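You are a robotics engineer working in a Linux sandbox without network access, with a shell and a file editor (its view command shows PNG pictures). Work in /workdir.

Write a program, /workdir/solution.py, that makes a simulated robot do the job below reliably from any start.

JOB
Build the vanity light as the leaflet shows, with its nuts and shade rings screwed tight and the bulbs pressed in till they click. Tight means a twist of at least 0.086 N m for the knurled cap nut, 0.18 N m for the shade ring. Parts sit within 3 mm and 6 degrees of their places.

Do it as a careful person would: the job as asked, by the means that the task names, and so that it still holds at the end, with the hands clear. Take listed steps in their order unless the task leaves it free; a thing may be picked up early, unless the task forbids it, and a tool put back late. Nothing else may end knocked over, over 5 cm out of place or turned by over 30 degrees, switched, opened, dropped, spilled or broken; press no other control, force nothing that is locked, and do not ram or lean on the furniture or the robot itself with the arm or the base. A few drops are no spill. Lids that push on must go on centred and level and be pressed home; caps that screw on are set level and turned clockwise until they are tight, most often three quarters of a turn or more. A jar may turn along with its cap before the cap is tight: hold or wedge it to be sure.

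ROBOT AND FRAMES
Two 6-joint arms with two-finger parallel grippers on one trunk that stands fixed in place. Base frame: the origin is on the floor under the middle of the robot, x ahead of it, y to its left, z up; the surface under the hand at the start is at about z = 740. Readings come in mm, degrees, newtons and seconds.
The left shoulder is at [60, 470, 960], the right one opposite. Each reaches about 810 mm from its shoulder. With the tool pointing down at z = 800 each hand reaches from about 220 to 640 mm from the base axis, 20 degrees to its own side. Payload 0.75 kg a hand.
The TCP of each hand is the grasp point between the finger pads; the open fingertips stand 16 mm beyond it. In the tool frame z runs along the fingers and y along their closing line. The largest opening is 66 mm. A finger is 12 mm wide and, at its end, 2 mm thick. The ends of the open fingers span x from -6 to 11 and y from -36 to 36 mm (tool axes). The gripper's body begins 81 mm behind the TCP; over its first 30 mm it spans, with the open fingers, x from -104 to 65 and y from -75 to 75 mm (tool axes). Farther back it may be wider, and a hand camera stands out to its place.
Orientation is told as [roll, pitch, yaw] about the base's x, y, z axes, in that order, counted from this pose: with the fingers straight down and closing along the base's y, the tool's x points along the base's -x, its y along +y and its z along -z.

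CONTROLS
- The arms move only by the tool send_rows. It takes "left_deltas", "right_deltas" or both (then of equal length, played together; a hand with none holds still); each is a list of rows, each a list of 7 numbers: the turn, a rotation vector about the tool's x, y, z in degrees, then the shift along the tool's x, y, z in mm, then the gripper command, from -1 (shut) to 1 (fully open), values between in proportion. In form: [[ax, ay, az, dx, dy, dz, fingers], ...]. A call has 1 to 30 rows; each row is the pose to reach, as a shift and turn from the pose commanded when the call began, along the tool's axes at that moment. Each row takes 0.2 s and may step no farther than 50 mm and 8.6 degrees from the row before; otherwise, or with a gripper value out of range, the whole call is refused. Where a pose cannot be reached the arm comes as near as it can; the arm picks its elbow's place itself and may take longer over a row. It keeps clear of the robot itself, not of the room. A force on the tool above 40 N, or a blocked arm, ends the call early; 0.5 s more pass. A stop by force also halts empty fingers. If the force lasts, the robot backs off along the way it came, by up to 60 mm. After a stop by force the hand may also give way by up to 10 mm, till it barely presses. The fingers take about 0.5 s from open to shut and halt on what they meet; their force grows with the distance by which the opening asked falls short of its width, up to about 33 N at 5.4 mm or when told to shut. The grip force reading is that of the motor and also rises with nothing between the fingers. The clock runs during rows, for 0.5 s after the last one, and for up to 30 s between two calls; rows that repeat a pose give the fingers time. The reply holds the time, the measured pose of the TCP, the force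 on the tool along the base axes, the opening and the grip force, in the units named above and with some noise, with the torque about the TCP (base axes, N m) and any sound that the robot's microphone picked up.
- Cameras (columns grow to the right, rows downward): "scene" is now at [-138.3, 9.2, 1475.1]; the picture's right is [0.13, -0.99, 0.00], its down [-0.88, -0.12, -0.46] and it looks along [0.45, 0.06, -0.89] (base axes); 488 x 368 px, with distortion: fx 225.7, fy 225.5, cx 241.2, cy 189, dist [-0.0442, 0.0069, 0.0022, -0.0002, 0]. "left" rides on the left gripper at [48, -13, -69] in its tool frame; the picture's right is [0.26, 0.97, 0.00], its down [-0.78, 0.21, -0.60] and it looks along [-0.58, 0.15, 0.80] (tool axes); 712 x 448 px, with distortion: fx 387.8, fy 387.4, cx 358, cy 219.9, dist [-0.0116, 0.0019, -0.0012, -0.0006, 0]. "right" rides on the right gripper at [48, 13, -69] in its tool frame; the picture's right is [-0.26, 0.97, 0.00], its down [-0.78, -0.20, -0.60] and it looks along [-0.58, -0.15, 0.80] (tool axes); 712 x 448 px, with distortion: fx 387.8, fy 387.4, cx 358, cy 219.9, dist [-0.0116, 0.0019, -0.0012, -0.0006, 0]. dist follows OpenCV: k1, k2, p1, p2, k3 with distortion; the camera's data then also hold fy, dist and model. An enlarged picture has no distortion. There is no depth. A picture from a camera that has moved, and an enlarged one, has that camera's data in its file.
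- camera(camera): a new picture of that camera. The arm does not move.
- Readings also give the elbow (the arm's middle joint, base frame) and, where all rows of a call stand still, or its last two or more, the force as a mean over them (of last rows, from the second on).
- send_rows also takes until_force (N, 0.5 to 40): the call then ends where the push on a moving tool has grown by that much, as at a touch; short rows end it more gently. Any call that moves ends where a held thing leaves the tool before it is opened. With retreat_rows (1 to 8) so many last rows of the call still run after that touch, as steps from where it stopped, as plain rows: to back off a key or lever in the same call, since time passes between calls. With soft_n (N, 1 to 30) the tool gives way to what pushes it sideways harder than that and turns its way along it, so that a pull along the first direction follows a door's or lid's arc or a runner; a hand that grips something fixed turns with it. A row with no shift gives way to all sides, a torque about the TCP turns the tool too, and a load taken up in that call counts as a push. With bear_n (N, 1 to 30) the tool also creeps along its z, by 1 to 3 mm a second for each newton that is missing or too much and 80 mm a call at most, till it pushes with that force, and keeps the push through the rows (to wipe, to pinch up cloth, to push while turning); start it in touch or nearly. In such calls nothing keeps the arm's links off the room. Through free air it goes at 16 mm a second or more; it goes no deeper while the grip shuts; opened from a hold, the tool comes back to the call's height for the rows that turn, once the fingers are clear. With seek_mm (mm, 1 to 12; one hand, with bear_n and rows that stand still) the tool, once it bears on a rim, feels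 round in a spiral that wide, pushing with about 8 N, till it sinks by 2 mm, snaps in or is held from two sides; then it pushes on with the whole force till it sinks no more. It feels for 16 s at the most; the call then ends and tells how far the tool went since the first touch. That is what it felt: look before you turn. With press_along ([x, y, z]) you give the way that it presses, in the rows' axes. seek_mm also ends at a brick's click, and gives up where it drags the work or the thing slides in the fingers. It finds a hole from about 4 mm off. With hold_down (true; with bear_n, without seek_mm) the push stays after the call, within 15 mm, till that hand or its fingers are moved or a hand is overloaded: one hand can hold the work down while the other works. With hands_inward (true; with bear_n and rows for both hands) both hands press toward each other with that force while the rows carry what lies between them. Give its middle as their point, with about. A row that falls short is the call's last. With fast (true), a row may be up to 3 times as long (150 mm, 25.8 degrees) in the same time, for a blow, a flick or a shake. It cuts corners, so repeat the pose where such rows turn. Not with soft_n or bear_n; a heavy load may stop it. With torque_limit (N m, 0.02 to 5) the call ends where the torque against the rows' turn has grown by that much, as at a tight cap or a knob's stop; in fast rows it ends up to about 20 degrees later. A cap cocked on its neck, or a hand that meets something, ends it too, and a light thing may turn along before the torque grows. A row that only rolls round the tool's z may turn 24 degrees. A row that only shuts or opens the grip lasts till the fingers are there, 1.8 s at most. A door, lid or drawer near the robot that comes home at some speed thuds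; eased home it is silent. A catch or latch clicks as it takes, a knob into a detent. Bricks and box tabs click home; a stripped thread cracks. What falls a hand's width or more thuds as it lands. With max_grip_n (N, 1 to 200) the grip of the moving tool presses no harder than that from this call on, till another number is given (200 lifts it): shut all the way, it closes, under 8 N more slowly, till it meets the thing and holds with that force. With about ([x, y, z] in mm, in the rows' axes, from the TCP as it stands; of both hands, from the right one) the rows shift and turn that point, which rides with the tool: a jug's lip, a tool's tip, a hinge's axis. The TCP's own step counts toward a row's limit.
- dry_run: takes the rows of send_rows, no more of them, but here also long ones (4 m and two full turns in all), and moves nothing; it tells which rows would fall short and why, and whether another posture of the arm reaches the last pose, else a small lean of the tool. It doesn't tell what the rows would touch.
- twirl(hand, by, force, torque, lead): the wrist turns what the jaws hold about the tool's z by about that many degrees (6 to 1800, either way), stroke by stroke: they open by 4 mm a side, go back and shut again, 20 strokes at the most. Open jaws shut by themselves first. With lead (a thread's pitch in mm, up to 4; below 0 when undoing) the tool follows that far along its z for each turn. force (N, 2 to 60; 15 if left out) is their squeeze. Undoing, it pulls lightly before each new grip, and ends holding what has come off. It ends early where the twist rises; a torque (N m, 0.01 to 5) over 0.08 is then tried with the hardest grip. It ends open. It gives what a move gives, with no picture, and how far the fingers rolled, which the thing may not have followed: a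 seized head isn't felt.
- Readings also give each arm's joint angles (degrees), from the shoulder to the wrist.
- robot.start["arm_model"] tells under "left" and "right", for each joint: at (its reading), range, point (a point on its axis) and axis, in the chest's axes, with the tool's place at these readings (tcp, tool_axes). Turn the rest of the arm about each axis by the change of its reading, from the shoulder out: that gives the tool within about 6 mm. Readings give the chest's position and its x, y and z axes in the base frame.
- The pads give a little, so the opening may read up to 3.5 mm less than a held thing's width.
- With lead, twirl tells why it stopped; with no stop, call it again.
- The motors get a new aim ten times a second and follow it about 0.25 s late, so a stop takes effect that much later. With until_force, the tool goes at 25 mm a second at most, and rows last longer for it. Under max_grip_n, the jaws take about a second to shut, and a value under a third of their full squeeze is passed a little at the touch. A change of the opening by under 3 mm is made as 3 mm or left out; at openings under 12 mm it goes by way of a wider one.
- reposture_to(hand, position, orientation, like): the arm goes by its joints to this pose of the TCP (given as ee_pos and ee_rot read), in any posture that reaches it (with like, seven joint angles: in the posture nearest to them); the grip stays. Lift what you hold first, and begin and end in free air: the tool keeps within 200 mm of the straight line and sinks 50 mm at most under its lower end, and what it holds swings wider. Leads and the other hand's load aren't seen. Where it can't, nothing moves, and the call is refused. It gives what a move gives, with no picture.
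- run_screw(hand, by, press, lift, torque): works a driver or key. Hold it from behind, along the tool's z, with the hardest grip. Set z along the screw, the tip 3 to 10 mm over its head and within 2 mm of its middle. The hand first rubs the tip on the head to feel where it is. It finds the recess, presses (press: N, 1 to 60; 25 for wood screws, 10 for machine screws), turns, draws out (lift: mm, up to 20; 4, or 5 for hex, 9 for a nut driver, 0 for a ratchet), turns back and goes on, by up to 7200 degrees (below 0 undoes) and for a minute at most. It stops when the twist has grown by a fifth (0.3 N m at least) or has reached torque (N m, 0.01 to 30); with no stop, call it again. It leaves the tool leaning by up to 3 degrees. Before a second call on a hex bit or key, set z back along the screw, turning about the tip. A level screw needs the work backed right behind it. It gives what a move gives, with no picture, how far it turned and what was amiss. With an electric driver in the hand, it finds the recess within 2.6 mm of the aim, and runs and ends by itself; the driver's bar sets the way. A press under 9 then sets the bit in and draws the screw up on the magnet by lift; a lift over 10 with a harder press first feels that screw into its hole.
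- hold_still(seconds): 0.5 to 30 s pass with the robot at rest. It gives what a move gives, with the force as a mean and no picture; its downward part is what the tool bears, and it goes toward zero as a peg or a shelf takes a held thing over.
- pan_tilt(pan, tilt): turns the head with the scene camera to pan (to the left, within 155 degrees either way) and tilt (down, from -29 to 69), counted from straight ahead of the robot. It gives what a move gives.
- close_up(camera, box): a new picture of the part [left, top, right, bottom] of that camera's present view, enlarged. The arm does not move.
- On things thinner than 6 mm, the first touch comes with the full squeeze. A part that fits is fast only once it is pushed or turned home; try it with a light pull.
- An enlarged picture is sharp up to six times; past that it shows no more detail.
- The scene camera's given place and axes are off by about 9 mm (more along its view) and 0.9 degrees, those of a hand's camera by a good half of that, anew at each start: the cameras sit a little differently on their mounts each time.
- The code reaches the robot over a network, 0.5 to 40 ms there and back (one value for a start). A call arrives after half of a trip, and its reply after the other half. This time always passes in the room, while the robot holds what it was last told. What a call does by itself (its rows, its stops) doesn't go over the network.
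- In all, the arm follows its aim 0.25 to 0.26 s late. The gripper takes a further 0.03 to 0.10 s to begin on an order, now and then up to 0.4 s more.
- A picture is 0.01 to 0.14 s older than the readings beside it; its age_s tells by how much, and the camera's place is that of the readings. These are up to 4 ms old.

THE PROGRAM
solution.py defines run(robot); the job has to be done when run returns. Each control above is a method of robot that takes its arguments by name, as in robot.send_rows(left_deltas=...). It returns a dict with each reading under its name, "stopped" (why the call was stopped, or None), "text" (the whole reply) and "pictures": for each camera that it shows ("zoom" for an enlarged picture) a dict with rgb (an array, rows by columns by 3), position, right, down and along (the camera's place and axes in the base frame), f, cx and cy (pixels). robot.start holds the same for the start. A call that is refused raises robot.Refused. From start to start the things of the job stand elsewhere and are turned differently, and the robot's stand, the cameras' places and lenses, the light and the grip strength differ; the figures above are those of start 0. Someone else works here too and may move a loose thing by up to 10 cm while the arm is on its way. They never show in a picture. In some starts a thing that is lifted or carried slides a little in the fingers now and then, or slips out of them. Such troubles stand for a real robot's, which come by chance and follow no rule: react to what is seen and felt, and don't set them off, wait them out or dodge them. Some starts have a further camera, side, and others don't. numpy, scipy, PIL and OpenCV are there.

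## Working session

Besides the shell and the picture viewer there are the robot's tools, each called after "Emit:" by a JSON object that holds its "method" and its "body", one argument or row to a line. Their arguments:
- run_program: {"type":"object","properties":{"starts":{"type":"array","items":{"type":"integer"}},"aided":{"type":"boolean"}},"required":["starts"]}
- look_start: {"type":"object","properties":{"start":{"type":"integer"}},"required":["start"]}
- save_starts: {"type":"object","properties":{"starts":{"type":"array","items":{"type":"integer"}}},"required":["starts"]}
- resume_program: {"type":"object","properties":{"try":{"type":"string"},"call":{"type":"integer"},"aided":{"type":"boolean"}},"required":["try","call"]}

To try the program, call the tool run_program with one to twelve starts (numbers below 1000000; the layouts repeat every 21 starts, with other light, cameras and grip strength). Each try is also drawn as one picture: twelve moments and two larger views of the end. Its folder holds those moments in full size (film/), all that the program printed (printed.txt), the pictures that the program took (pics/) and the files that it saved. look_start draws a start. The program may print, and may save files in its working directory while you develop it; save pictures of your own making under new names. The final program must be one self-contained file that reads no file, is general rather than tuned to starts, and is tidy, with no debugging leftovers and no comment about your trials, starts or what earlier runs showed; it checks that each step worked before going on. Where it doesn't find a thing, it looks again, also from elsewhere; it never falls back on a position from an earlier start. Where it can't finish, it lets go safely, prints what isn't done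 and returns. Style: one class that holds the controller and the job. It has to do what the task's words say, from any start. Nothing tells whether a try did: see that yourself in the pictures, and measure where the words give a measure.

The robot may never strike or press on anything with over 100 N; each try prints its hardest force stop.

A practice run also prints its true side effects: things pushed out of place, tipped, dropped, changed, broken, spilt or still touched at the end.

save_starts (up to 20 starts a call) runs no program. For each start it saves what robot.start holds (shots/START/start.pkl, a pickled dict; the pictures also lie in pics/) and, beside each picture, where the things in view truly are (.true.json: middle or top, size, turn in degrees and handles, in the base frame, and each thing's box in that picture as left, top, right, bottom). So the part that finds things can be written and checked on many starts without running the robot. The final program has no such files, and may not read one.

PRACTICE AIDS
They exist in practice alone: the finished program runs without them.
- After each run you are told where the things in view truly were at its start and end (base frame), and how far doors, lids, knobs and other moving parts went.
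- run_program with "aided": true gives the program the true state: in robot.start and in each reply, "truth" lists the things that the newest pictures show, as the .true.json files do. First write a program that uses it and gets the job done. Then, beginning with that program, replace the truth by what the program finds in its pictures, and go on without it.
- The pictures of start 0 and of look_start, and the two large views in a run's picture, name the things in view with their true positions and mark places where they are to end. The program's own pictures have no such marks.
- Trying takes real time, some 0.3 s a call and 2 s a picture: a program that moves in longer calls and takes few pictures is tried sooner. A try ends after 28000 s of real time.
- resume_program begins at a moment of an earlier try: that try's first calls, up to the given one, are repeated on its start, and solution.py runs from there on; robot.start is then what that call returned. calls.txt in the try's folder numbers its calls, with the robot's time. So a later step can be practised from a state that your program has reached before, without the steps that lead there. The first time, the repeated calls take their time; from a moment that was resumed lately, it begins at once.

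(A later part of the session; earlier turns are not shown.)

```bash
cd /workdir; cat src/look.py; cat src/things.py
```

```text
    # ------------------------------------------------------------ looking

    def snap(self, arm, box=None):
        """A picture from the hand, or an enlarged part of it."""
        if box is None:
            view = view_of(self.robot.camera(camera=arm.name)["pictures"][arm.name])
        else:
            view = view_of(self.robot.close_up(camera=arm.name, box=[float(v) for v in box])["pictures"]["zoom"])
        view.arm, view.q, view.gap, view.enlarged = arm, arm.q, arm.gap, box is not None
        return self.placed(view)

    def placed(self, view):
        """Gives a view its camera's pose and what blocks it, by the present calibration."""
        view.tool = self.tool(view.arm, view.q)
        view.T = view.tool @ view.arm.mount
        view.screens = [(solid, view.tool) for solid in finger_screens(view.gap)]
        return view

    def find_mount(self, arm, views):
        """Finds how the camera sits on the hand from where the fingers show."""
        rgb = np.median([view.rgb for view in views], 0).astype(np.uint8)
        still = [Record(**{**vars(view), "T": pose(), "screens": []}) for view in views]
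        blend = Record(**{**vars(still[0]), "image": smoothed(rgb)})
        solids = [(solid, inverse(camera_mount(arm.side))) for solid in fingers(views[0].gap)]
        starts = [(score, pose(np.r_[shift * (100 + depth) / blend.f, depth])) for depth in range(-16, 17, 4)
                  for score, shift in scored_shifts(blend, edges_of(blend, [(s, shifted(T, UP * depth)) for s, T in solids]), 90, 2)]
        fits = [fit_body([blend], solids, T, spread_of(6, 0.6), reaches=(14, 8, 4, 2), prior=pose())
                for _, T in sorted(starts, key=lambda start: -start[0])[:8]]
        fit = fit_body(still, solids, max(fits, key=lambda f: f.score).T, spread_of(5, 0.5), reaches=(4, 2, 2), prior=pose())
        arm.mount = camera_mount(arm.side) @ inverse(fit.T)
        return fit.score

    def pose_of(self, part):
        """Where a part is: on the fixture, in a hand or by itself."""
        arm = next((arm for arm in self.arms if arm.held and arm.held.part is part), None)
        return self.tool(arm) @ arm.held.T if arm else self.fixture @ part.T if part.slot else part.T

    def landmarks(self):
        """The solids that show the fixture's place, in its frame; how far each can be trusted, since some parts
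        sit with play; and the loose parts that hide them."""
        marks, trust, screens = list(FIXTURE), [1.0] * len(FIXTURE), []
        for part in self.parts:
            if part.slot:
                shows = part.slot.done and part.kind not in ("bar", "cup")
                marks.append((SHAPES[part.kind] if shows else blank(SHAPES[part.kind]), part.T))
                trust.append(1.0 if part.kind in THREADS else 0.12)
            else:
                screens.append((SHAPES[part.kind], self.pose_of(part)))
        return marks, np.array(trust), screens

    def fit_fixture(self, view, guesses, spread, radius):
        """The best fit of the fixture within radius pixels of any guessed pose, or None if it is out of sight."""
        marks, trust, screens = self.landmarks()
        starts = []
        for T in guesses:
            edges = edges_of(view, [(shape, T @ P) for shape, P in marks], screens + view.screens, 7)
            if len(edges.X) >= 25:
                middle, share = edges.X.mean(0), min(1, len(edges.X) / 200) ** 0.3
                starts += [(score * share, shifted(T, on_level(view, project(view, middle) + shift, middle[2]) - middle), T)
                           for score, shift in (scored_shifts(view, edges, radius, 2) if radius > 16 else [(1, 0)])]
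        fits = [fit_body([view], marks, start, spread, screens, (12, 8, 4, 2), T, trust)
                for _, start, T in sorted(starts, key=lambda start: -start[0])[:4]]
        return max(fits, key=lambda fit: fit.score * min(1, fit.count / 200) ** 0.3, default=None)

    def sight_fixture(self, view, least=25, score=0.38):
        """Fits the fixture where it is expected, or else round about, and learns from that. Tells whether it
        was there, or None if too little of it is in sight."""
        J, scatter = self.sighting_model(view)
        spread = 3 * (J @ self.doubt @ J.T + scatter)
        edges = edges_of(view, [(shape, self.fixture @ T) for shape, T in FIXTURE], view.screens, 10)
        rows = normal_rows(view, edges, self.fixture[:3, 3])
        radius = min(2 * math.sqrt(((rows @ spread) * rows).sum(1).max(initial=0)), 70)
        yaws = (0, -0.05, 0.05) if spread[5, 5] > 0.04 ** 2 else (0,)
        fit = self.fit_fixture(view, [moved(self.fixture, [0, 0, 0, 0, 0, yaw]) for yaw in yaws], spread, radius)
        if fit is None or fit.count < least:
            self.note('    fixture hidden')  #dbg
            return None
        if fit.score < 0.58:
            guesses = [shifted(self.fixture, shift) for shift in box_points((-18, 18), (-24, 24), (0, 0), 6)]
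            other = self.fit_fixture(view, guesses, spread + spread_of([6, 6, 3], 1), 22)
            fit = other if other and other.score > fit.score + 0.1 and other.count > max(least, 0.6 * fit.count) else fit
        if fit.score < (max(score, 0.5) if self.surprise(view, fit) > 16 else score):
            self.note('    fixture not seen %.2f n%d' % (fit.score, fit.count))  #dbg
            self.unsettle_arm(view.arm, 0.2)
            return False
        self.calibrate(view, fit)
        return True

    def fit_part(self, view, kind, guesses, spread, slack, screens=(), tries=3):
        """The best fit of a part to a view, from the likeliest of the guessed poses and their shifts by up to slack mm."""
        shape, starts, screens = SHAPES[kind], [], list(screens)

        def merit(score, count, T):
            """A nut looks much alike from both ends, so the way of the first guess is favoured."""
            if kind != "nut":
                return score * count ** 0.15
            return score * count ** 0.3 * (1.08 if T[:3, 2] @ guesses[0][:3, 2] > 0.8 else 1)

        for T in guesses:
            middle = carry(T, shape.middle)
            edges, scale = edges_of(view, [(shape, T)], screens + view.screens), carry(inverse(view.T), middle)[2] / view.f[0]
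            for score, shift in scored_shifts(view, edges, slack / scale, 2) if len(edges.X) > 10 else []:
                starts.append((merit(score, len(edges.X), T), pose(middle + view.T[:3, :2] @ shift * scale, T), pose(middle, T)))
        fits = [fit_body([view], [(shape, pose(-shape.middle))], start, spread, screens, (8, 5, 3, 2), prior)
                for _, start, prior in sorted(starts, key=lambda start: -start[0])[:tries]]
        fit = max(fits, key=lambda fit: merit(fit.score, fit.count, fit.T), default=Record(T=guesses[0] @ pose(shape.middle), score=0.0, count=0))
        fit.T = fit.T @ pose(-shape.middle)
        return self.judged(fit, view, kind, screens)

    @staticmethod
    def judged(fit, view, kind, screens):
        """Gives a fit its worth, which also counts its colour and how much of the part shows."""
        shape = SHAPES[kind]
        fit.kind, fit.view, fit.place = kind, view, carry(fit.T, shape.middle)
        step = 5 * max(np.linalg.norm(fit.place - view.T[:3, 3]) - 0.5 * min(shape.size, 100), 40) / view.f[0]
        fit.share = fit.count / len(outline(shape, carry(inverse(fit.T), view.T[:3, 3]), step)[0])
        colour, (low, high) = colour_of(view, shape, fit.T, screens + view.screens), np.transpose([*COLOURS[kind], (-0.9, 9)])
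        odd = np.linalg.norm(colour - np.clip(colour, low, high))
        near = np.linalg.norm(fit.place - view.T[:3, 3]) < 220
        shown = min(1, fit.share / (0.45 if kind in ("bar", "nut") else 0.65) * (1 + 0.3 * near))
        fit.worth = fit.score * shown ** 0.6 / (1 + (odd / (0.9 if near else 0.3)) ** 2)
        return fit

    def sight_load(self, view):
        """Measures how the part lies in the fingers. If that is not nearly as it was thought, the way has to be planned anew."""
        held = view.arm.held
        kind, was, by_side = held.part.kind, held.T, held.part.kind in ("gasket", "shade")
        axes = np.kron(np.eye(2), view.tool[:3, :3])
        spread = axes @ spread_of([2.5, 1.0 + 3 * by_side, 2.5], [2.5 + 2.5 * by_side, 5, 2.5]) @ axes.T
        rolls, fits = np.arange(-2, 3) * 0.12 if by_side else (0,), []
        for swings, slack in ((0, 6), (2, 6), (7, 14)):
            guesses = [view.tool @ pose([3, 0, 12], turn([a, 0.15 * b, 0])) @ pose([-3, 0, -12]) @ was
                       for a in rolls for b in range(-swings, swings + 1)]
            fits.append(self.fit_part(view, kind, guesses, spread, slack, tries=5))
            if swings and fits[-1].score > 0.55:
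                break
        fit = max(fits, key=lambda fit: fit.score - 0.004 * degrees_between(fit.T[:3, 2], (view.tool @ was)[:3, 2]))
        self.note('    load %.2f n%d' % (fit.score, fit.count), difference(inverse(view.tool) @ fit.T, held.T) * D6, 'at', (inverse(view.tool) @ fit.T)[:3, 3], 'gap', view.gap)  #dbg
        if fit.score > 0.35:
            held.T = inverse(view.tool) @ fit.T
        if fit.score <= 0.35 or degrees_between(was[:3, 2], held.T[:3, 2]) > 10:
            held.misses += 1
            raise Hitch(f"the {kind} lies otherwise in the fingers")

    def sight_post(self, view, slot):
        """The best fit of a slot's part to its post, and its height there. A gasket may hang on the socket's edge."""
        spec = KINDS[slot.kind]
        guesses = [pose([0, slot.y, z]) for z in np.arange(spec.seat, spec.entry + 1, 5)]
        if slot.kind == "gasket":
            guesses += [pose([0, slot.y, 72.5], turn(tilt * R[:, 0])) for tilt in (0.38, 0.68) for R in spins(2, np.arange(12) * math.pi / 6)]
        fit = self.fit_part(view, slot.kind, [self.fixture @ T for T in guesses], spread_of([1.5, 1.5, 4], [4, 4, 1]), 3,
                            self.in_the_way(self.standing(slot.part)))
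        fit.height = fit.T[2, 3] - MAT
        self.note('    seat %.2f %.2f n%d' % (fit.worth, fit.score, fit.count), (inverse(self.fixture) @ fit.T)[:3, 3] - [0, slot.y, 0], 'tilt %.1f' % degrees_between(fit.T[:3, 2], UP), 'want', spec.seat)  #dbg
        return fit


# ---------------------------------------------------------------- the things (each from the middle of its foot)

def arc(radius, height, middle, first, count):
    return [(radius * math.cos(a), middle + height * math.sin(a)) for a in np.radians(np.linspace(first, 90, count))]


def tube(outer, inner, height):
    return lathe([(inner, 0), (outer, 0), (outer, height), (inner, height)], [0, 1, 2, 3], [1])


TABLE, MAT = 740.0, 749.0
SOCKETS, STUDS = (-140.0, 0.0, 140.0), (-70.0, 70.0)
SOCKET_TOP, STUD_TOP, BAR_TOP = 80.0, 49.5, 38.0
SOCKET = lathe([(0, 33.8), (16, 33.8), (16, 78), (14.2, 80), (11.8, 80), (10.4, 78.4), (10.4, 68.2), (0, 68.2)], [1, 2, 5, 6], [1])
STUD = lathe([(0, 33.8), (2.4, 33.8), (2.4, 48.5), (0, 48.5)], [2], [1])
WOOD, PLATE = block(447.3, 98.5, 0, 15.5), block(398, 46.4, 15.5, 33.8)
FIXTURE = ([(WOOD, pose()), (PLATE, pose())] + [(SOCKET, pose([0, y, 0])) for y in SOCKETS]
           + [(STUD, pose([0, y, 0])) for y in STUDS])
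GLOBE = 51.6
SHAPES = {
    "bar": block(410, 56, 0, 22, holes=[(y, 17.0) for y in SOCKETS] + [(y, 3.6) for y in STUDS]),
    "nut": lathe([(0, 8), (2.6, 8), (2.6, 1.2), (3.8, 0), (8.85, 0)] + arc(8.85, 6.5, 13.5, 0, 16), [2, 3, 4, 5], range(4, 20)),
    "cup": lathe([(16.5, 0), (22, 0), (26.9, 7), (26.9, 17.5), (16.5, 17.5)], [0, 1, 3, 4], [1, 2]),
    "gasket": lathe([(16.7, 0), (25.1, 0), (25.1, 4), (16.7, 4)], [1, 2, 3], [1]),
    "shade": lathe([(17, 0), (30, 0), (42, 6), (51.7, 14), (58.8, 24), (61.4, 33.8), (58.5, 33.8), (55.8, 24), (48.2, 15),
                    (39, 8), (29, 4.4), (17, 4.4)], [0, 5, 11], [2, 3, 4]),
    "ring": tube(22.7, 17.6, 19.6),
    "bulb": lathe([(0, 0), (8.5, 0), (10, 1.5), (10, 12), (13.5, 12), (13.7, 23.7)] + arc(22.5, 22.5, GLOBE, -46.5, 15),
                  [1, 4, 6], [2, 4, 5], [(GLOBE, 22.5)]),
}
BALL = lathe(arc(22.5, 22.5, GLOBE, -90, 13), [], [], [(GLOBE, 22.5)])
STAND = tube(17.5, 11.5, 14)
PEG = lathe([(0, 0), (20.5, 0), (20.5, 8), (15.3, 8), (15.3, 14), (0, 14)], [], [])


def skin(shape, step):
    """Points on a shape's surface, or for a box on its top and bottom."""
    if shape.kind == "block":
        low, high = shape.lines.min((0, 1)), shape.lines.max((0, 1))
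        return np.concatenate([box_points((low[0], high[0]), (low[1], high[1]), (z, z), step) for z in (low[2], high[2])])
    profile = np.concatenate([np.linspace(p, p + d, math.ceil(np.linalg.norm(d) / step), endpoint=False)
                              for p, d in zip(shape.P, shape.D)])
    return np.concatenate([circle(r, step)[0] * r + UP * z for r, z in profile])


def across(height, pitches, pad=(3.0, FINGERTIP), cost=0.0):
    """Grips across a round part. The point pad (x, z) of the fingers comes to lie at that height of its axis;
    a pitch above zero leans the tool so that its camera is on top."""
    return [Record(T=pose(UP * height, spins(1, math.radians(pitch)) @ DOWN) @ pose([-pad[0], 0, -pad[1]]), cost=cost)
            for pitch in pitches]


def by_rim(depth, pitches):
    """Grips across a flat ring, with the lowest corner of the fingertips that far below its foot."""
    shifts = np.clip(0.1 * np.array(pitches), -2, 2)
    return [across((5 - abs(shift)) * math.sin(math.radians(abs(pitch))) - depth, [pitch], (4.2 - shift, FINGERTIP))[0]
            for pitch, shift in zip(pitches, shifts)]


def by_wall(radius, height, lean, cost, pitch=0):
    """Grips on a wall that leans outward, with the camera to either side."""
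    R, height = spins(1, math.radians(pitch)) @ DOWN, height + 5 * math.sin(math.radians(abs(pitch)))
    return [Record(T=pose([radius, 0, height], spins(1, math.radians(lean)) @ spins(2, side * math.pi / 2) @ R)
                   @ pose([-4, 0, -FINGERTIP]), cost=cost) for side in (1, -1)]


def holds(opening, gaps, grips, squashes=False):
    """Gives grips the fingers' gap on the way to the part, and its range on it."""
    return [Record(opening=opening, gaps=gaps, squashes=squashes, **vars(grip)) for grip in grips]


def regrip(grip, T):
    return Record(**{**vars(grip), "T": T})


PITCHES = (0, 10, -10, 20, -20, 28, -28, 35, -35, 42, -42, 48, -48)
FLAT = (80, -80, 90, -90, 100, -100, 110, -110, 120, -120, 130, -130)
STEEP = (53, -53, 58, -58, 62, -62, 66, -66, 70, -70, 75, -75)
# In the leaflet's order. posts: where along the fixture the parts go. entry, caught, rest, seat: the heights of a
# part's foot where it meets its post, below which it is safely on it, where it is let go, and where it ends.
# top: the height at which it is pushed home. tilt: how far it is tipped as it is put on.
KINDS = {
    "bar": Record(posts=(0.0,), entry=59.5, caught=45.0, rest=16.0, seat=16.0, top=BAR_TOP, tilt=0,
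                  grips=holds(66, (50, 60), [Record(T=pose(UP * 22, spins(2, math.pi / 2) @ DOWN), cost=0.0)])),
    "nut": Record(posts=STUDS, entry=STUD_TOP, caught=45.2, rest=43.0, seat=BAR_TOP, top=None, tilt=0,
                  grips=holds(32, (12, 21.5), across(5, PITCHES) + across(10, PITCHES, cost=1.5) + across(7, STEEP + FLAT, (3, 13), 1.0))),
    "cup": Record(posts=SOCKETS, entry=SOCKET_TOP, caught=67.0, rest=BAR_TOP, seat=BAR_TOP, top=55.5, tilt=0,
                  grips=holds(66, (44, 57), across(9, PITCHES) + across(9, STEEP, cost=1.0))),
    "gasket": Record(posts=SOCKETS, entry=SOCKET_TOP + 3, caught=86.0, rest=80.0, seat=55.5, top=59.5, tilt=-10,
                     grips=holds(20, (4, 11), [grip for pitch in (0, 10, -10, 20, -20, 28, -28) for grip in by_wall(20.9, -3, 0, 0.0, pitch)])),
    "shade": Record(posts=SOCKETS, entry=SOCKET_TOP, caught=68.0, rest=59.5, seat=59.5, top=64.0, tilt=0,
                    grips=holds(20, (1, 8), by_wall(57.3, 23.7, 18, 0.0) + by_wall(55.2, 21.0, 30, 2.0) + by_wall(55.2, 22.0, 42, 6.0))),
    "ring": Record(posts=SOCKETS, entry=SOCKET_TOP, caught=75.5, rest=71.0, seat=64.0, top=None, tilt=0,
                   grips=holds(59, (38, 49), across(8, PITCHES) + across(12, PITCHES[5:] + STEEP, cost=1.5))),
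    "bulb": Record(posts=SOCKETS, entry=SOCKET_TOP, caught=76.0, rest=71.0, seat=68.2, top=None, tilt=0,
                   grips=holds(58, (38, 48.5), across(GLOBE, (0, -10, -20, -30, -37, -44, -51, -58, -65, -77, -90, -102, -114), (3, 8))
                               + across(GLOBE, (30, 40, 50, 60), (3, 8), 6.0))),
}
# A gasket stays round only when it is held by its wall, for which a peg or socket in it leaves no room.
RIM_GRIPS = holds(63, (15, 52), by_rim(5.0, PITCHES), squashes=True)
# grip: the usual and the greatest height of the fingertips above the foot. turns: about how many degrees it takes
# to the seat, with a grip of squeeze N. stop: the growth of the torque that ends a stroke there. tight: the reading
# that proves the part tight, with the wrist's friction and a margin (N m), which is neared by step degrees.
THREADS = {"nut": Record(grip=(5.0, 11.0), opening=28, width=16.9, turns=2240, squeeze=15, stop=0.08, tight=0.18, step=5.0),
           "ring": Record(grip=(6.0, 15.0), opening=55, width=44.1, turns=1100, squeeze=10, stop=0.14, tight=0.3, step=2.5)}
# The ranges of lightness and yellowness that colour_of() gives for each kind.
COLOURS = {"bar": ((-0.6, 0.6), (0.1, 0.7)), "nut": ((-0.75, -0.05), (0, 0.85)), "cup": ((-0.7, 0.45), (0, 0.78)),
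           "gasket": ((-1.4, -0.25), (-0.1, 0.65)), "shade": ((0, 0.8), (-0.1, 0.35)), "ring": ((-0.8, 0.3), (0.7, 1.9)),
           "bulb": ((-0.25, 0.7), (0, 0.5))}
# The mat and what is fixed on it, from the fixture's place at the start. The leaflet stands behind the mat,
# and a wall runs along the table's left side.
MAT_SIDES, LEAFLET_SIDES, TABLE_SIDES = ((-160, 180), (-475, 475)), ((252, 420), (-222, 222)), ((-205, 330), (-700, 700))
TRUNK_SIDES, TRUNK_TOP = ((100, 172), (-620, 620)), 885.0
BESIDE_MAT, WALL_SIDES, WALL_TOP = ((-110, 130), (525, 590)), ((-500, 600), (735, 1200)), 1300.0
ON_MAT = [(STAND, pose([x, 440, 0])) for x in (-75, 10, 95)] + [(PEG, pose([130, y, 0])) for y in (45, 125, 205)]
MAP_CORNER, MAP_SIZE, CELL = np.array([100, -800]), (420, 950), 2.0
SHADES_ON = [Record(kind="shade", T=pose([0, y, KINDS["shade"].seat]), slot=True) for y in SOCKETS]
STAND_OFF, RELAY_COST, EASE = 60.0, 8.0, math.radians(0.27)
# The tilts at which a part may come to lie when it has fallen, and the turns of those that may land upside down.
TOPPLES = {"nut": (90,), "cup": (90, 180), "ring": (35, 60, 85), "bulb": (50, 77, 105, 130)}
UPENDED = {kind: pose(2 * SHAPES[kind].middle, spins(0, math.pi)) for kind in ("cup", "ring")}
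ASKEW = spread_of([10, 10, 8], [12, 12, 15])
TILES = ((0, 0, 364, 229), (348, 0, 712, 229), (174, 200, 538, 429))


def cells(X):
    """The cells of the height map that points lie over."""
    return tuple(np.clip(((X[..., k] - MAP_CORNER[k]) / CELL).astype(int), 0, MAP_SIZE[k] - 1) for k in (0, 1))


def overlap(heights, poses, points):
    """For each pose, how deep the lowest of the points that it carries lies in a height map."""
    X = points @ np.swapaxes(poses[..., :3, :3], -1, -2) + poses[..., None, :3, 3]
    return (heights[cells(X)] - X[..., 2]).max(-1)


def inside(X, sides, margin=0.0):
    (x0, x1), (y0, y1) = sides
    return (X[..., 0] > x0 - margin) & (X[..., 0] < x1 + margin) & (X[..., 1] > y0 - margin) & (X[..., 1] < y1 + margin)


def lying(kind, place, heading):
    """The pose of a round part that lies on its side over a place, with its top toward heading."""
    shape, over = SHAPES[kind], BALL if kind == "bulb" else SHAPES[kind]
    R = spins(2, heading) @ spins(1, math.radians(77 if kind == "bulb" else 90))
    low = (shape.P[:, 1] * R[2, 2] - shape.P[:, 0] * abs(R[2, 0])).min()
    return pose(place - R @ over.middle * [1, 1, 0] - UP * low, R)


def tilted(tilts, count):
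    """Turns by each of these tilts (degrees), toward that many sides."""
    return np.array([pose(R=turn(R[:, 0] * math.radians(tilt))) for tilt in tilts
                     for R in spins(2, np.arange(count if tilt % 180 else 1) * 2 * math.pi / count)])


def fallen(kind, places, heights, topple):
    """The poses of a part that has fallen over places of a height map: toppled by that many degrees,
    or with no topple as low as a tilt lets it lie."""
    shape, poses = SHAPES[kind], []
    turns = (tilted([topple], 12) if topple else tilted(range(0, 49, 6), 16)) @ pose(-shape.middle)
    points = skin(shape, shape.size / 6)
    for place in places:
        lifts = overlap(heights, pose(place) @ turns, points)
        poses += [shifted(turns[k], place + UP * lifts[k]) for k in (range(len(turns)) if topple else [np.argmin(lifts)])]
    return poses


def lean_of(T):
    """How far a tool's pose leans from pointing straight down, in degrees."""
    return degrees_between(T[:3, 2], -UP)


def backed(T, distance):
    """Poses of the tool drawn back along its fingers. One that leans far is also righted about the fingertips,
    which keeps the wrist bent."""
    righting = np.clip(np.arccos(np.clip(-T[..., 2, 2:3], -1, 1)) - 0.7, 0, 0.23) * distance / STAND_OFF
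    T = T @ pose([0, 0, FINGERTIP - distance])
    T[..., :3, :3] = Rotation.from_rotvec(unit(np.cross(T[..., :3, 2], -UP)) * righting).as_matrix() @ T[..., :3, :3]
    return T @ pose([0, 0, -FINGERTIP])


def tipped(kind, grip):
    """A part's pose over its resting one when it is let go. It may tip a little, so that the hand leans less."""
    tilt = math.radians(np.clip(lean_of(grip.T) - 35, 0, 25))
    return pose(UP * SHAPES[kind].size * math.sin(tilt), turn(unit(np.cross(grip.T[:3, 2], -UP)) * tilt))


def colour_of(view, shape, T, screens):
    """A solid's lightness against what is round it, its yellowness, and the lightness of what is round it
    against the bright parts of the picture, all as logarithms."""
    eye = view.T[:3, 3]
    X = carry(T, skin(shape, shape.size / 5))
    X = X + 0.8 * unit(eye - X)
    around = carry(T, shape.middle) + circle(shape.size, 3)[0] @ view.T[:3, :3].T * (1.15 * shape.size + 4)
    colours = []
    for points, solids in ((X, [(shape, T)] + screens), (around, view.screens)):
        uv = project(view, points)
        keep = (uv > 0).all(1) & (uv < view.size - 1).all(1)
        for solid, P in solids:
            keep[keep] = ~hides(solid, carry(inverse(P), points[keep]), carry(inverse(P), eye))
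        colours.append(np.median(sample(view.image, uv[keep]) if keep.any() else view.image[::8, ::8].reshape(-1, 3), 0))
    own, ground = colours
    return np.array([own[1] - ground[1], own[0] - own[2], ground[1] - np.percentile(view.image[::8, ::8, 1], 85)])
```

```bash
cd /workdir; cat src/plan.py; cat src/survey.py
```

```text
    # ------------------------------------------------------------ planning

    def standing(self, without=None):
        """The parts that are in no hand."""
        return [part for part in self.parts if part is not without and not any(arm.held and arm.held.part is part for arm in self.arms)]

    def relief(self, parts):
        """Height maps of the table with these parts: one with room for the fingers, one with room for the hand."""
        solids = self.in_the_way(parts) + [(shape, self.mat @ T) for shape, T in ON_MAT if shape is PEG]
        heights = np.full(MAP_SIZE, TABLE, np.float32)
        (front, back), width = LEAFLET_SIDES
        leaflet = [(((x, back), width), MAT + 1.8 * (x - front)) for x in range(front, back - 20, 8)]
        for (xs, ys), z in [(MAT_SIDES, MAT), (WALL_SIDES, WALL_TOP)] + leaflet:
            corners = carry(self.mat, [(xs[i], ys[j], 0) for i, j in ((0, 0), (0, 1), (1, 1), (1, 0))])
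            cv2.fillConvexPoly(heights, np.column_stack(cells(corners)[::-1]).astype(np.int32), z)
        (x0, y0), (x1, y1) = np.transpose(cells(np.transpose(TRUNK_SIDES)))
        heights[x0:x1, y0:y1] = TRUNK_TOP
        for shape, T in solids:
            if not hasattr(shape, "skin"):
                shape.skin = skin(shape, 3.5)
            X = carry(T, shape.skin)
            np.maximum.at(heights, cells(X), X[:, 2])
        tight, wide = (cv2.dilate(heights, cv2.getStructuringElement(cv2.MORPH_ELLIPSE, (n, n))) for n in (5, 13))
        return Record(tight=tight, wide=wide)

    def effort(self, arm, poses, opening, ground):
        """How awkward it is for the arm to take the tool through poses (an array: steps, choices, 4, 4).
        The first step is where the work is done. Postures on the way to which the arm was blocked are shunned."""
        q, distance = self.joints(arm, poses)
        able = ((q > LIMITS[0]) & (q < LIMITS[1])).all((0, -1)) & (distance < REACH).all(0) & (np.ptp(q[..., 5], axis=0) < 1)
        shunned = sum(np.maximum(1 - abs(q[:, able] - other).max(-1) / 0.7, 0).max(0, initial=0) for other in arm.blocked)
        q, distance, poses = q[0, able], distance[:, able], poses[:, able]
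        touch = np.maximum(overlap(ground.tight, poses, finger_points(opening)), 0).max(0, initial=0)
        knock = np.maximum(overlap(ground.wide, poses, BODY) + 8, 0).max(0, initial=0)
        lean = np.degrees(np.arccos(np.clip(-poses[0, :, 2, 2], -1, 1)))
        cost = np.full(able.shape, np.inf)
        cost[able] = (np.maximum(distance[0] - 530, 0) ** 2 / 400 + np.maximum(distance.max(0) - 575, 0) / 6 + (lean / 28) ** 2
                      + np.maximum(0.6 - q[:, 4], 0) * 10 + 0.7 * abs(q[:, 3]) + 0.25 * abs(q[:, 5]) + np.maximum(abs(q[:, 5]) - 2.6, 0) * 10
                      + np.where(touch < 14, touch, 4 * touch) + 0.7 * knock + np.maximum(knock - 10, 0) * 3
                      + np.maximum(260 - distance.min(0, initial=260), 0) / 4 + 8 * shunned)
        return cost

    def stances(self, arm, kind, P, grips, ground, rises=None):
        """For each grip, the cost of the best way to hold a part at P, and the part's pose spun for that way.
        The hand comes along its fingers; with rises, it also comes down from those heights."""
        angles = np.radians(np.arange(0, 360, 180 if kind == "bar" else 10))
        spun = np.array([P @ pose(R=R) for R in spins(2, angles)])
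        T = (spun[:, None] @ np.array([grip.T for grip in grips])).reshape(-1, 4, 4)
        steps = [T, backed(T, 25), backed(T, STAND_OFF)] + [pose(UP * rise) @ T for rise in rises or ()]
        cost = self.effort(arm, np.array(steps), grips[0].opening, ground).reshape(len(angles), -1)
        return cost.min(0), spun[cost.argmin(0)]

    def slot_options(self, arm, kind, grips, ground):
        spec, options = KINDS[kind], []
        tilt = pose(R=spins(1, math.radians(spec.tilt)))
        for slot in self.slots:
            if slot.kind == kind and slot.part is None:
                cost, poses = self.stances(arm, kind, self.fixture @ pose([0, slot.y, spec.rest]),
                                           [regrip(grip, tilt @ grip.T) for grip in grips], ground, [spec.entry - spec.rest + 25])
                options.append(Record(cost=1.3 * cost, poses=poses @ tilt, slot=slot))
        return options

    def resting_places(self, kind, arms, ground, lie=False):
        """Free places within reach of these arms, as poses of a part that stands or lies there."""
        X, room = [], []
        for sides, level in [(MAT_SIDES, MAT)] + [(BESIDE_MAT, TABLE)] * (kind == "bulb"):
            X.append(carry(self.mat, box_points(*sides, (level - MAT,) * 2, 12)))
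            room.append(cv2.distanceTransform((abs(ground.tight - level) < 2).astype(np.uint8), cv2.DIST_L2, 5)[cells(X[-1])] * CELL)
        X, room = np.concatenate(X), np.concatenate(room) - {"bulb": 45, "bar": 100}.get(kind, SHAPES[kind].size)
        if kind == "bulb":
            room = np.minimum(room, (carry(inverse(self.mat), X)[:, 0] - TABLE_SIDES[0][0] - 90) / 2)
        far = np.array([np.linalg.norm((X - arm.shoulder)[:, :2], axis=1) for arm in arms])
        cost = (np.maximum(abs(far - 400) - 90, 0) ** 2).sum(0) / 2000 + np.maximum(30 - room, 0) / 4 + 1e3 * (room < 6)
        places = []
        while len(places) < (2 if lie else 4) and cost.min() < 100:
            places.append(X[np.argmin(cost)])
            cost[np.linalg.norm(X - places[-1], axis=1) < 50] = np.inf
        if lie:
            return [lying(kind, place, heading) for place in places for heading in np.arange(8) * math.pi / 4]
        return [pose(place, self.mat) for place in places]

    def relay_options(self, arm, kind, grips, ground):
        """Places where the arm can put a part down so that it, or the other arm, takes it from there to a slot."""
        options, own = [], KINDS[kind].grips
        lie = kind == "bulb" or kind == "nut" and min(lean_of(grip.T) for grip in grips) > 74
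        tips = np.array([pose() if lie else tipped(kind, grip) for grip in grips])
        grips = [regrip(grip, tip @ grip.T) for tip, grip in zip(tips, grips)]
        for taker in self.arms:
            onward = np.min([option.cost for option in self.slot_options(taker, kind, own, ground)], 0) + [g.cost for g in own]
            useful = [grip for grip, cost in zip(own, onward) if cost < 40]
            for P in self.resting_places(kind, (arm, taker), ground, lie) if useful else ():
                then = (self.stances(taker, kind, P, useful, ground)[0] + onward[onward < 40]).min()
                if then < 60:
                    cost, poses = self.stances(arm, kind, P, grips, ground, [30])
                    options.append(Record(cost=cost + then + RELAY_COST, poses=poses @ tips, slot=None))
        return options

    def righting_options(self, arm, kind, grips, ground):
        """Where a part that is held upside down can be put: on its edge, to be taken from its top next,
        or else as it is, to be taken more from the side."""
        own, options = [grip for grip in KINDS[kind].grips if lean_of(grip.T) < 60], []
        places = [(P, self.stances(arm, kind, P, own, ground)[0].min()) for P in self.resting_places(kind, [arm], ground, True)]
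        for P, then in places + [(P @ UPENDED[kind], 45) for P in self.resting_places(kind, [arm], ground)]:
            cost, poses = self.stances(arm, kind, P, grips, ground, [30])
            options.append(Record(cost=cost + then, poses=poses, slot=None))
        return options

    def cheapest(self, arm, part, grips, before, early, beat=np.inf):
        """The best grip and goal, given what each grip has cost before: a slot, or else a place on the way.
        A part that is taken early goes to another place, which stays in reach when the shades are on."""
        ghosts = [Record(kind=part.kind, T=part.T, slot=None)] + SHADES_ON * (part.kind in ("ring", "bulb"))
        ground = self.relief(self.standing(part) + ghosts * early)
        chosen = np.flatnonzero(before < before.min() + 20)
        grips, before = [grips[k] for k in chosen], before[chosen]
        options = [] if early or grips[0].squashes else self.slot_options(arm, part.kind, grips, ground)
        if part.kind in UPENDED and min(lean_of(grip.T) for grip in grips) > 90:
            options = self.righting_options(arm, part.kind, grips, ground)
        elif before.min() + RELAY_COST + 2 < min([beat] + [(option.cost + before).min() for option in options]):
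            options += self.relay_options(arm, part.kind, grips, ground)
        if not options:
            return Record(cost=np.inf)
        option = min(options, key=lambda option: (option.cost + before).min())
        k = np.argmin(option.cost + before)
        return Record(cost=option.cost[k] + before[k], grip=chosen[k], goal=option.poses[k], slot=option.slot)

    def grips_for(self, part):
        threaded = part.kind == "gasket" and (part.T[2, 3] > MAT + 25 or np.linalg.norm(self.past_peg(part.T[:3, 3])) < 46)
        grips = RIM_GRIPS if threaded else KINDS[part.kind].grips
        return [regrip(grip, UPENDED[part.kind] @ grip.T) for grip in grips] if part.kind in UPENDED and part.T[2, 2] < -0.3 else grips

    def grip_costs(self, arm, part, ground):
        grips = self.grips_for(part)
        cost, poses = self.stances(arm, part.kind, part.T, grips, ground)
        return cost + [grip.cost + 3 * part.failed.count(k) + 2 * len(part.failed) for k, grip in enumerate(grips)], poses

    def plan_pick(self, parts, early):
        """Which of these parts to take next, with which arm and how."""
        choices, best = [], Record(cost=np.inf, part=parts[0])
        for part in parts:
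            ground = self.relief(self.standing(part))
            choices += [(arm, part, *self.grip_costs(arm, part, ground)) for arm in self.arms]
        for arm, part, cost, poses in sorted(choices, key=lambda choice: choice[2].min()):
            if cost.min() < best.cost:
                way = self.cheapest(arm, part, self.grips_for(part), cost, early, best.cost)
                if way.cost < best.cost:
                    best = Record(cost=way.cost, arm=arm, part=part, grip=way.grip, P=poses[way.grip], way=way)
        return best

    def cost_among(self, part, others):
        """The cost of the best grip on a part among these others."""
        ground = self.relief([other for other in others if other is not part])
        return min(self.grip_costs(arm, part, ground)[0].min() for arm in self.arms)

    def shut_in(self):
        """The loose rings that would be much harder to take once the shades are on."""
        later = [part for part in self.parts if part.kind != "shade"] + SHADES_ON
        return [ring for ring in self.loose("ring") if self.cost_among(ring, later) > self.cost_among(ring, self.parts) + RELAY_COST]

    def blockers(self, part):
        """The loose parts without which this one would be much easier to take."""
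        now = self.cost_among(part, self.parts)
        near = [other for other in self.standing(part) if not other.slot and np.linalg.norm(other.T[:3, 3] - part.T[:3, 3]) < 220]
        return [one for one in near if self.cost_among(part, [other for other in self.parts if other is not one]) < now - 25]

    def perched(self):
        """The bulbs whose globes lie so near the mat's edge that they may roll off it."""
        return [bulb for bulb in self.loose("bulb") if not bulb.failed and -28 < self.past_mat(carry(bulb.T, UP * GLOBE))[0] < 8]

    def loose(self, kind):
        return [part for part in self.parts if part.kind == kind and not part.slot]

    def blur(self, arm, T, point):
        """How far off a point of the fixture may be after a look from the tool pose T."""
        marks, trust, _ = self.landmarks()
        screens = [(SHAPES[part.kind], part.T) for part in self.standing() if not part.slot]
        screens += [(solid, T) for solid in finger_screens(arm.gap)]
        if arm.held:
            screens.append((SHAPES[arm.held.part.kind], T @ arm.held.T))
        view = Record(**{**vars(arm.lens), "T": T @ arm.mount})
        edges = edges_of(view, [(shape, self.fixture @ P) for shape, P in marks], screens, 10)
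        rows = normal_rows(view, edges, point)
        doubt = np.linalg.inv(rows.T * trust[edges.owner] @ rows / 8 + np.linalg.inv(spread_of(2, 0.5)))
        return math.sqrt(doubt[0, 0] + doubt[1, 1])

    def lookout(self, arm, hover, slot):
        """A pose near the one over a post, from which the post's place can be told best."""
        post, ground = carry(self.fixture, [0, slot.y, KINDS[slot.kind].entry]), self.relief(self.standing())
        sideways = [np.zeros(3)] + [spins(2, k * math.pi / 4)[:, 0] * way for way in (45, 90) for k in range(8)]
        best = (np.inf, shifted(hover, UP * 30))
        for shift in [side + UP * rise for side in sideways for rise in (25, 55)]:
            way = np.array([shifted(hover, shift * [t, t, 1]) for t in (1, 0.5, 0)])
            cost = self.effort(arm, way[:, None], arm.gap, ground)[0] / 30 + np.linalg.norm(shift) / 250
            if cost < best[0] and overlap(ground.tight, way @ arm.held.T, skin(SHAPES[slot.kind], 12)).max() < -10:
                best = min(best, (cost + self.blur(arm, way[0], post), way[0]), key=lambda pair: pair[0])
        return best[1]

    def over_post(self, slot, height):
        """An arm, and a pose for it with the fingertips at that height of a post and the last joint's axis
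        through the post there, as upright as the reach allows."""
        point = carry(self.fixture, [0, slot.y, height])
        arm = self.nearest_arm(point)
        bearing = math.atan2(*(point - arm.shoulder)[1::-1])
        for lean in np.radians(np.arange(0, 25, 0.5)):
            T = pose(point, spins(2, bearing) @ spins(1, -lean) @ DOWN) @ pose([0, 0, -FINGERTIP]) @ moved(pose(), arm.error[12:])
            if self.joints(arm, T)[1] < 590:
                return arm, T
        raise Hitch("the fixture is out of reach")

    # ------------------------------------------------------------ finding the things

    def find_fixture(self, views):
        """Finds the fixture with no knowledge of its place, and calibrates the arms that see it."""
        guesses = [pose([x, y, MAT], spins(2, yaw)) for x in (430, 510) for y in range(-100, 501, 75) for yaw in (-0.06, 0, 0.06)]
        fits = [(self.fit_fixture(view, guesses, spread_of(25, 4), 45), view) for view in views]
        fits = sorted(((fit, view) for fit, view in fits if fit), key=lambda pair: -pair[0].score * min(1, pair[0].count / 300) ** 0.5)
        if not fits or fits[0][0].score < 0.5 or fits[0][0].count < 150:
            raise Hitch("the fixture was not found")
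        fit, view = fits[0]
        self.fixture = self.mat = pose([*fit.T[:2, 3], MAT], spins(2, rotvec(fit.T)[2]))
        self.calibrate(view, fit)
        for _, view in fits[1:]:
            self.sight_fixture(self.placed(view), least=100)

    def past_mat(self, place):
        """How far a place lies beyond the mat's nearest edge (below zero on the mat), and the way out there."""
< truncated lines 227-238 >
...from the nearest of the gaskets' pegs."""
        return min(((place - carry(self.mat, T[:3, 3])) * [1, 1, 0] for shape, T in ON_MAT if shape is PEG), key=np.linalg.norm)

    def rests(self, kind, place, slack):
        """The ways in which a part may rest with its middle (a bulb's globe) within slack of a place."""
        beyond, out = self.past_mat(place)
        foot, shape = np.r_[place[:2], MAT if beyond < 0 else TABLE], SHAPES[kind]
        if kind == "bar":
            return [pose(foot, self.mat[:3, :3] @ spins(2, yaw)) for yaw in np.radians([0, -5, 5, -10, 10])]
        if kind == "bulb":
            return [lying(kind, foot, heading) for heading in np.arange(24) * math.pi / 12]
        poses, radius = [pose(foot)], shape.P[1, 0]
        aside = self.past_peg(place)
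        if kind == "gasket" and np.linalg.norm(aside) < 40 + slack:
            leaning = [pose(foot + UP * z, turn(np.cross(UP, unit(aside)) * tilt)) for z, tilt in ((9.5, 0.4), (4.5, 0.2))]
            return leaning + (poses if np.linalg.norm(aside) > 12 + slack else [pose(foot + UP * 8)])
        if kind == "nut":
            return poses + [lying(kind, foot, heading) for heading in np.arange(8) * math.pi / 4]
        if -6 - slack < beyond < radius + 6 + slack:
            tilt = math.atan2(MAT - TABLE, radius + np.clip(beyond, 0.2 * radius, 0.8 * radius))
            R = turn(np.cross(UP, out) * tilt)
            poses.append(pose([*(place - R @ shape.middle)[:2], TABLE + radius * math.sin(tilt)], R))
        return poses

    def in_the_way(self, parts):
        """The solids of the fixture, of the stands and of these parts."""
        return ([(shape, self.fixture @ T) for shape, T in FIXTURE] + [(shape, self.mat @ T) for shape, T in ON_MAT if shape is STAND]
                + [(SHAPES[part.kind], self.pose_of(part)) for part in parts])

    def open_ground(self, view, screens):
        """A copy of a view whose edge maps hold only what shows on the open table, and a mask of that."""
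        maps = view_maps(view)
        uv = np.stack(np.meshgrid(*(np.arange(0, n, 4.0) for n in view.size)), -1)
        X = on_level(view, uv, MAT + 4).reshape(-1, 3)
        free = self.on_table(X, 0.0) & (carry(inverse(view.T), X)[:, 2] > 0)
        for shape, T in screens + view.screens:
            free[free] = ~hides(shape, carry(inverse(T), X[free]), carry(inverse(T), view.T[:3, 3]))
        free = cv2.erode(cv2.resize(free.reshape(uv.shape[:2]).astype(np.uint8), maps.shape[:0:-1]), np.ones((3, 3), np.uint8)) > 0
        return Record(**{**vars(view), "maps": np.where(free, maps, np.float32(0.25)), "free": free})

    def glimpses(self, view, kind):
        """Where a view of the open ground may show a part of this kind: pairs of score and place."""
        shape, found, r = BALL if kind == "bulb" else SHAPES[kind], [], 44
        busy = cv2.boxFilter((view.maps.max(0) > 0.6).astype(np.float32), -1, (r + 8, r + 8), normalize=False)
        for v in range(r, view.size[1], 2 * r - 6):
            for u in range(r, view.size[0], 2 * r - 6):
                place = on_level(view, [u, v], MAT + 10)
                if busy[v // 2, u // 2] < 12 or not self.on_table(place, 60.0):
                    continue
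                poses = self.rests(kind, place, 1.4 * r * np.linalg.norm(place - view.T[:3, 3]) / view.f[0])
                for T in poses[:1] if kind in ("nut", "bulb") else poses:
                    middle = carry(T, shape.middle)
                    edges = edges_of(view, [(shape, T)])
                    if len(edges.X) > (120 if kind == "bar" else 12):
                        found += [(score, on_level(view, project(view, middle) + shift, middle[2]))
                                  for score, shift in scored_shifts(view, edges, r, 2) if score > 0.45]
        return found

    def sightings(self, grounds, kind, screens):
        """The likeliest parts of a kind in views of the open ground, each judged by all views that show it."""
        glimpses = sorted(((score, place, view) for view in grounds for score, place in self.glimpses(view, kind)), key=lambda g: -g[0])
        tried, fits = [], []
        for _, place, view in glimpses:
            if len(tried) < 26 and sum(np.linalg.norm((place - other)[:2]) < 16 for other in tried) < 2:
                tried.append(place)
                fits.append(self.fit_part(view, kind, self.rests(kind, place, 10), self.spread_at_rest(kind, place), 8, screens))
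        best = []
        for fit in sorted(fits, key=lambda fit: -fit.worth):
            if fit.worth > 0.45 and all(np.linalg.norm(fit.place - other.place) > 16 for other in best):
                best.append(fit)
        return [self.cross_checked(fit, grounds, self.spread_at_rest(kind, fit.place), screens) for fit in best]

    def cross_checked(self, fit, views, spread, screens):
        """The best fit of a part in all views that show its place, judged by them all and by what has misled before."""
        kind, alike = fit.kind, [fit]
        for view in views:
            if view is not fit.view and len(edges_of(view, [(SHAPES[kind], fit.T)], screens + view.screens).X) > 0.3 * fit.count:
                alike.append(self.fit_part(view, kind, [fit.T], spread, 15, screens, tries=2))
        mean = np.average([other.score for other in alike], weights=[other.share ** 2 + 1e-6 for other in alike])
        fit = max(alike, key=lambda other: other.worth)
        fit.worth *= (mean / max(fit.score, 0.01)) ** (1.5 if kind == "bar" else 0.5)
        fit.worth *= 0.8 ** sum(kind == other and np.linalg.norm(place - fit.place) < 20 for other, place in self.phantoms)
        return fit

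    def find_fallen(self, kind, views, near):
        """Looks round a place for a part that has come to lie askew, on its side or on other things."""
        screens, heights = self.in_the_way(self.standing()), self.relief(self.standing()).tight
        views = [unexplained(self.placed(view), screens) for view in views if view.enlarged == (kind == "nut")]

        def novelty(view, T, slack, screens=()):
            seen = carry(inverse(view.T), T[:3, 3])
            edges = edges_of(view, [(SHAPES[kind], T)], screens) if (abs(pixels(view, seen) / view.size - 0.5) < 0.5).all() else None
            return scored_shifts(view, edges, slack * view.f[0] / seen[2], 1)[0][0] if edges and len(edges.X) > 12 else 0.0

        places, fits = near + box_points((-160, 160), (-160, 160), (0, 0), 16), []
        places = places[self.on_table(places)]
        for topple in (0, *TOPPLES.get(kind, ())):
            starts = [(novelty(view, T, 8), view, T) for T in fallen(kind, places, heights, topple) for view in views]
            fits += [self.fit_part(view, kind, [T], ASKEW, 8, screens, 2)
                     for _, view, T in sorted(starts, key=lambda start: -start[0])[:25 if topple else 40]]
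        fits = [self.cross_checked(fit, views, ASKEW, screens) for fit in sorted(fits, key=lambda fit: -fit.worth)[:8]]
        for fit in sorted(fits, key=lambda fit: -fit.worth):
            self.note('  fallen', kind, fit.place, '%.2f %.2f' % (fit.worth, fit.score), 'new %.2f' % novelty(fit.view, fit.T, 0, screens + fit.view.screens), 'tilt %.0f' % degrees_between(fit.T[:3, 2], UP))  #dbg
            if fit.worth > (0.5 if fit.score > 0.75 else 0.6) and novelty(fit.view, fit.T, 0, screens + fit.view.screens) > 0.5:
                return self.add_part(kind, fit.T, askew=True)

    def missing(self, kind):
        return len(KINDS[kind].posts) - sum(part.kind == kind for part in self.parts)

    def add_part(self, kind, T, askew=False):
        self.parts.append(Record(kind=kind, T=T, askew=askew, slot=None, failed=[], waits=0))
        return self.parts[-1]

    def take_stock(self, views, least):
        """Finds missing parts in views of the table, the larger ones first, if their worth is at least that."""
        for kinds in (("bar", "shade"), ("cup", "gasket", "ring"), ("bulb",), ("nut",)):
            screens, kinds = self.in_the_way(self.standing()), [kind for kind in kinds if self.missing(kind)]
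            grounds = [self.open_ground(view, screens) for view in views if kinds and view.enlarged == (kinds == ["nut"])]
            fits = [fit for kind in kinds for fit in self.sightings(grounds, kind, screens) if self.on_table(fit.place)]
            for fit in sorted(fits, key=lambda fit: -fit.worth):
                apart = all(np.linalg.norm((carry(part.T, SHAPES[part.kind].middle) - fit.place)[:2])
                            > 0.6 * (min(SHAPES[part.kind].size, 40) + min(SHAPES[fit.kind].size, 40)) for part in self.parts if not part.slot)
                if apart and fit.worth > (0.5 if self.missing(fit.kind) else 0.62): self.note('  stock', fit.kind, fit.place.round(), '%.2f %.2f' % (fit.worth, fit.score), 'tilt %.0f' % degrees_between(fit.T[:3, 2], UP), '' if self.missing(fit.kind) else 'SPARE')  #dbg
                if self.missing(fit.kind) and fit.worth > least and apart:
                    self.add_part(fit.kind, fit.T)

    def forget(self, part, phantom=False):
        """Strikes off a part that is not where it was thought to be. A phantom may never have been there,
        so only the first two of a kind draw the search to their places."""
        entry = (part.kind, carry(self.pose_of(part), SHAPES[part.kind].middle))
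        self.lost.append(part.kind)
        if not phantom or sum(kind == part.kind for kind, _ in self.phantoms) < 2:
            self.last_seen.append(entry)
        if phantom:
            self.phantoms.append(entry)
        self.parts = [other for other in self.parts if other is not part]
        if part.slot:
            part.slot.part, part.slot.done = None, False

    def viewpoint(self, arm, place, twist=0.0):
        """A pose from which the hand's camera has a place and what is round it in view."""
        out = (place - arm.shoulder) * [1, 1, 0]
        position = arm.shoulder + unit(out) * np.clip(np.linalg.norm(out) - 100, 220, 490) + UP * 40
        return pose(position, spins(2, math.atan2(out[1], out[0]) + twist) @ DOWN)

    def nearest_arm(self, place):
        return min(self.arms, key=lambda arm: np.linalg.norm(place - arm.shoulder))

    def survey(self):
        """Both hands sweep the table with their cameras, to find the cameras' mounts, the fixture and the parts."""
        views, (x, z) = [], next(self.survey_lines)
        for ys in ((700, -340), (450, -200), (200, -80)):
            stops = [(arm, pose([x, y, z], spins(2, math.radians(-15 * arm.side)) @ DOWN)) for arm, y in zip(self.arms, ys)]
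            if all(arm.sure for arm in self.arms):
                self.follow(*[(arm, self.straight(arm, T)) for arm, T in stops])
            for arm, T in stops:
                if not arm.sure:
                    self.jump(arm, T)
            views += [self.snap(arm, box) for arm in self.arms for box in (None,) + TILES]
        whole = [view for view in views if not view.enlarged]
        for arm in self.arms:
            score = self.find_mount(arm, [view for view in whole if view.arm is arm])
            self.note('mount %.2f' % score)  #dbg
            if score < 0.45:
                raise Hitch("the fingers were not found in the hand's pictures")
        self.find_fixture([self.placed(view) for view in whole])
        for arm in self.arms:
            if not arm.error.any():
                self.look_at_fixture(arm)
        self.take_stock([self.placed(view) for view in views], 0.55)

    def look_at_fixture(self, arm):
        """Looks for the fixture from above, where it is expected and then all round, from one viewpoint after another."""
        points = [self.viewpoint(arm, carry(self.fixture, [0, y, 0]), twist) for y in (-140, 0, 140) for twist in (0, -0.6, 0.6)]
        for T in sorted(points, key=lambda T: self.blur(arm, T, self.fixture[:3, 3]))[:4]:
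            self.fly(arm, T, None if arm.held else OPENING)
            view = self.snap(arm)
            if self.sight_fixture(view, least=80, score=0.5):
                return
            guesses = [moved(self.fixture, [x, y, 0, 0, 0, yaw]) for x in (-70, 0, 70) for y in (-70, 0, 70) for yaw in np.arange(-3, 4) * 0.07]
            fit = self.fit_fixture(view, guesses, spread_of([25, 25, 5], [2, 2, 4]), 60)
            if fit and fit.score > 0.5 and fit.count > 120:
                return self.calibrate(view, fit)
        raise Hitch("the fixture was not found")

    def search_stops(self, kind):
        """The places to look at for a missing part, each with a twist of the hand: first, from three sides,
        where such parts were lost, and then all over the table."""
        nears = []
        for other, place in reversed(self.last_seen):
            if other == kind and all(np.linalg.norm((place - near)[:2]) > 80 for near in nears):
                nears.append(place)
        places = sorted(carry(self.mat, box_points((-110, 170), (-600, 600), (0, 0), 280)),
                        key=lambda place: np.linalg.norm(place - (nears or [self.mat[:3, 3]])[0]))
        return [(near, twist) for near in nears[:3] for twist in (0, 0.7, -0.7)] + [(place, 0) for place in places]

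    def search(self, kind):
        """Looks for a missing part from one viewpoint after another."""
        views, count = [], self.missing(kind)
        if not count:
            return
        for place, twist in self.search_stops(kind):
            arm = self.nearest_arm(place)
            self.note('SEARCH', kind, place, twist)  #dbg
            self.fly(arm, self.viewpoint(arm, place, twist), OPENING)
            fresh = [self.snap(arm, box) for box in (None,) + TILES * (kind == "nut")]
            self.sight_fixture(fresh[0], least=100)
            views += fresh
            self.take_stock([self.placed(view) for view in fresh], 0.66)
            for slot in self.slots:
                if slot.kind == kind and not slot.part and self.missing(kind) == count and self.is_due(kind):
                    if max(self.sight_post(view, slot).worth for view in fresh) > 0.6:
                        self.mount(self.add_part(kind, None), slot)
            if twist < 0 and self.missing(kind) == count:
                self.find_fallen(kind, views[-3 * len(fresh):], place)
            if self.missing(kind) < count:
                return
        self.take_stock(views, 0.52)
        if self.missing(kind) == count:
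            raise Hitch(f"a {kind} was not found")

    def is_due(self, kind):
        return kind == next(slot.kind for slot in self.slots if not slot.done)

    def spread_at_rest(self, kind, place, shift=10.0):
        """How far a resting part's pose may be from a guess."""
        edge = -15 < self.past_mat(place)[0] < 40 and kind != "bar"
        tilt = 7 if edge or kind == "bulb" else 1.5
        return spread_of([shift, shift, 4 if edge else 2.5], [tilt, tilt, 4 if kind == "bar" else 15])
```

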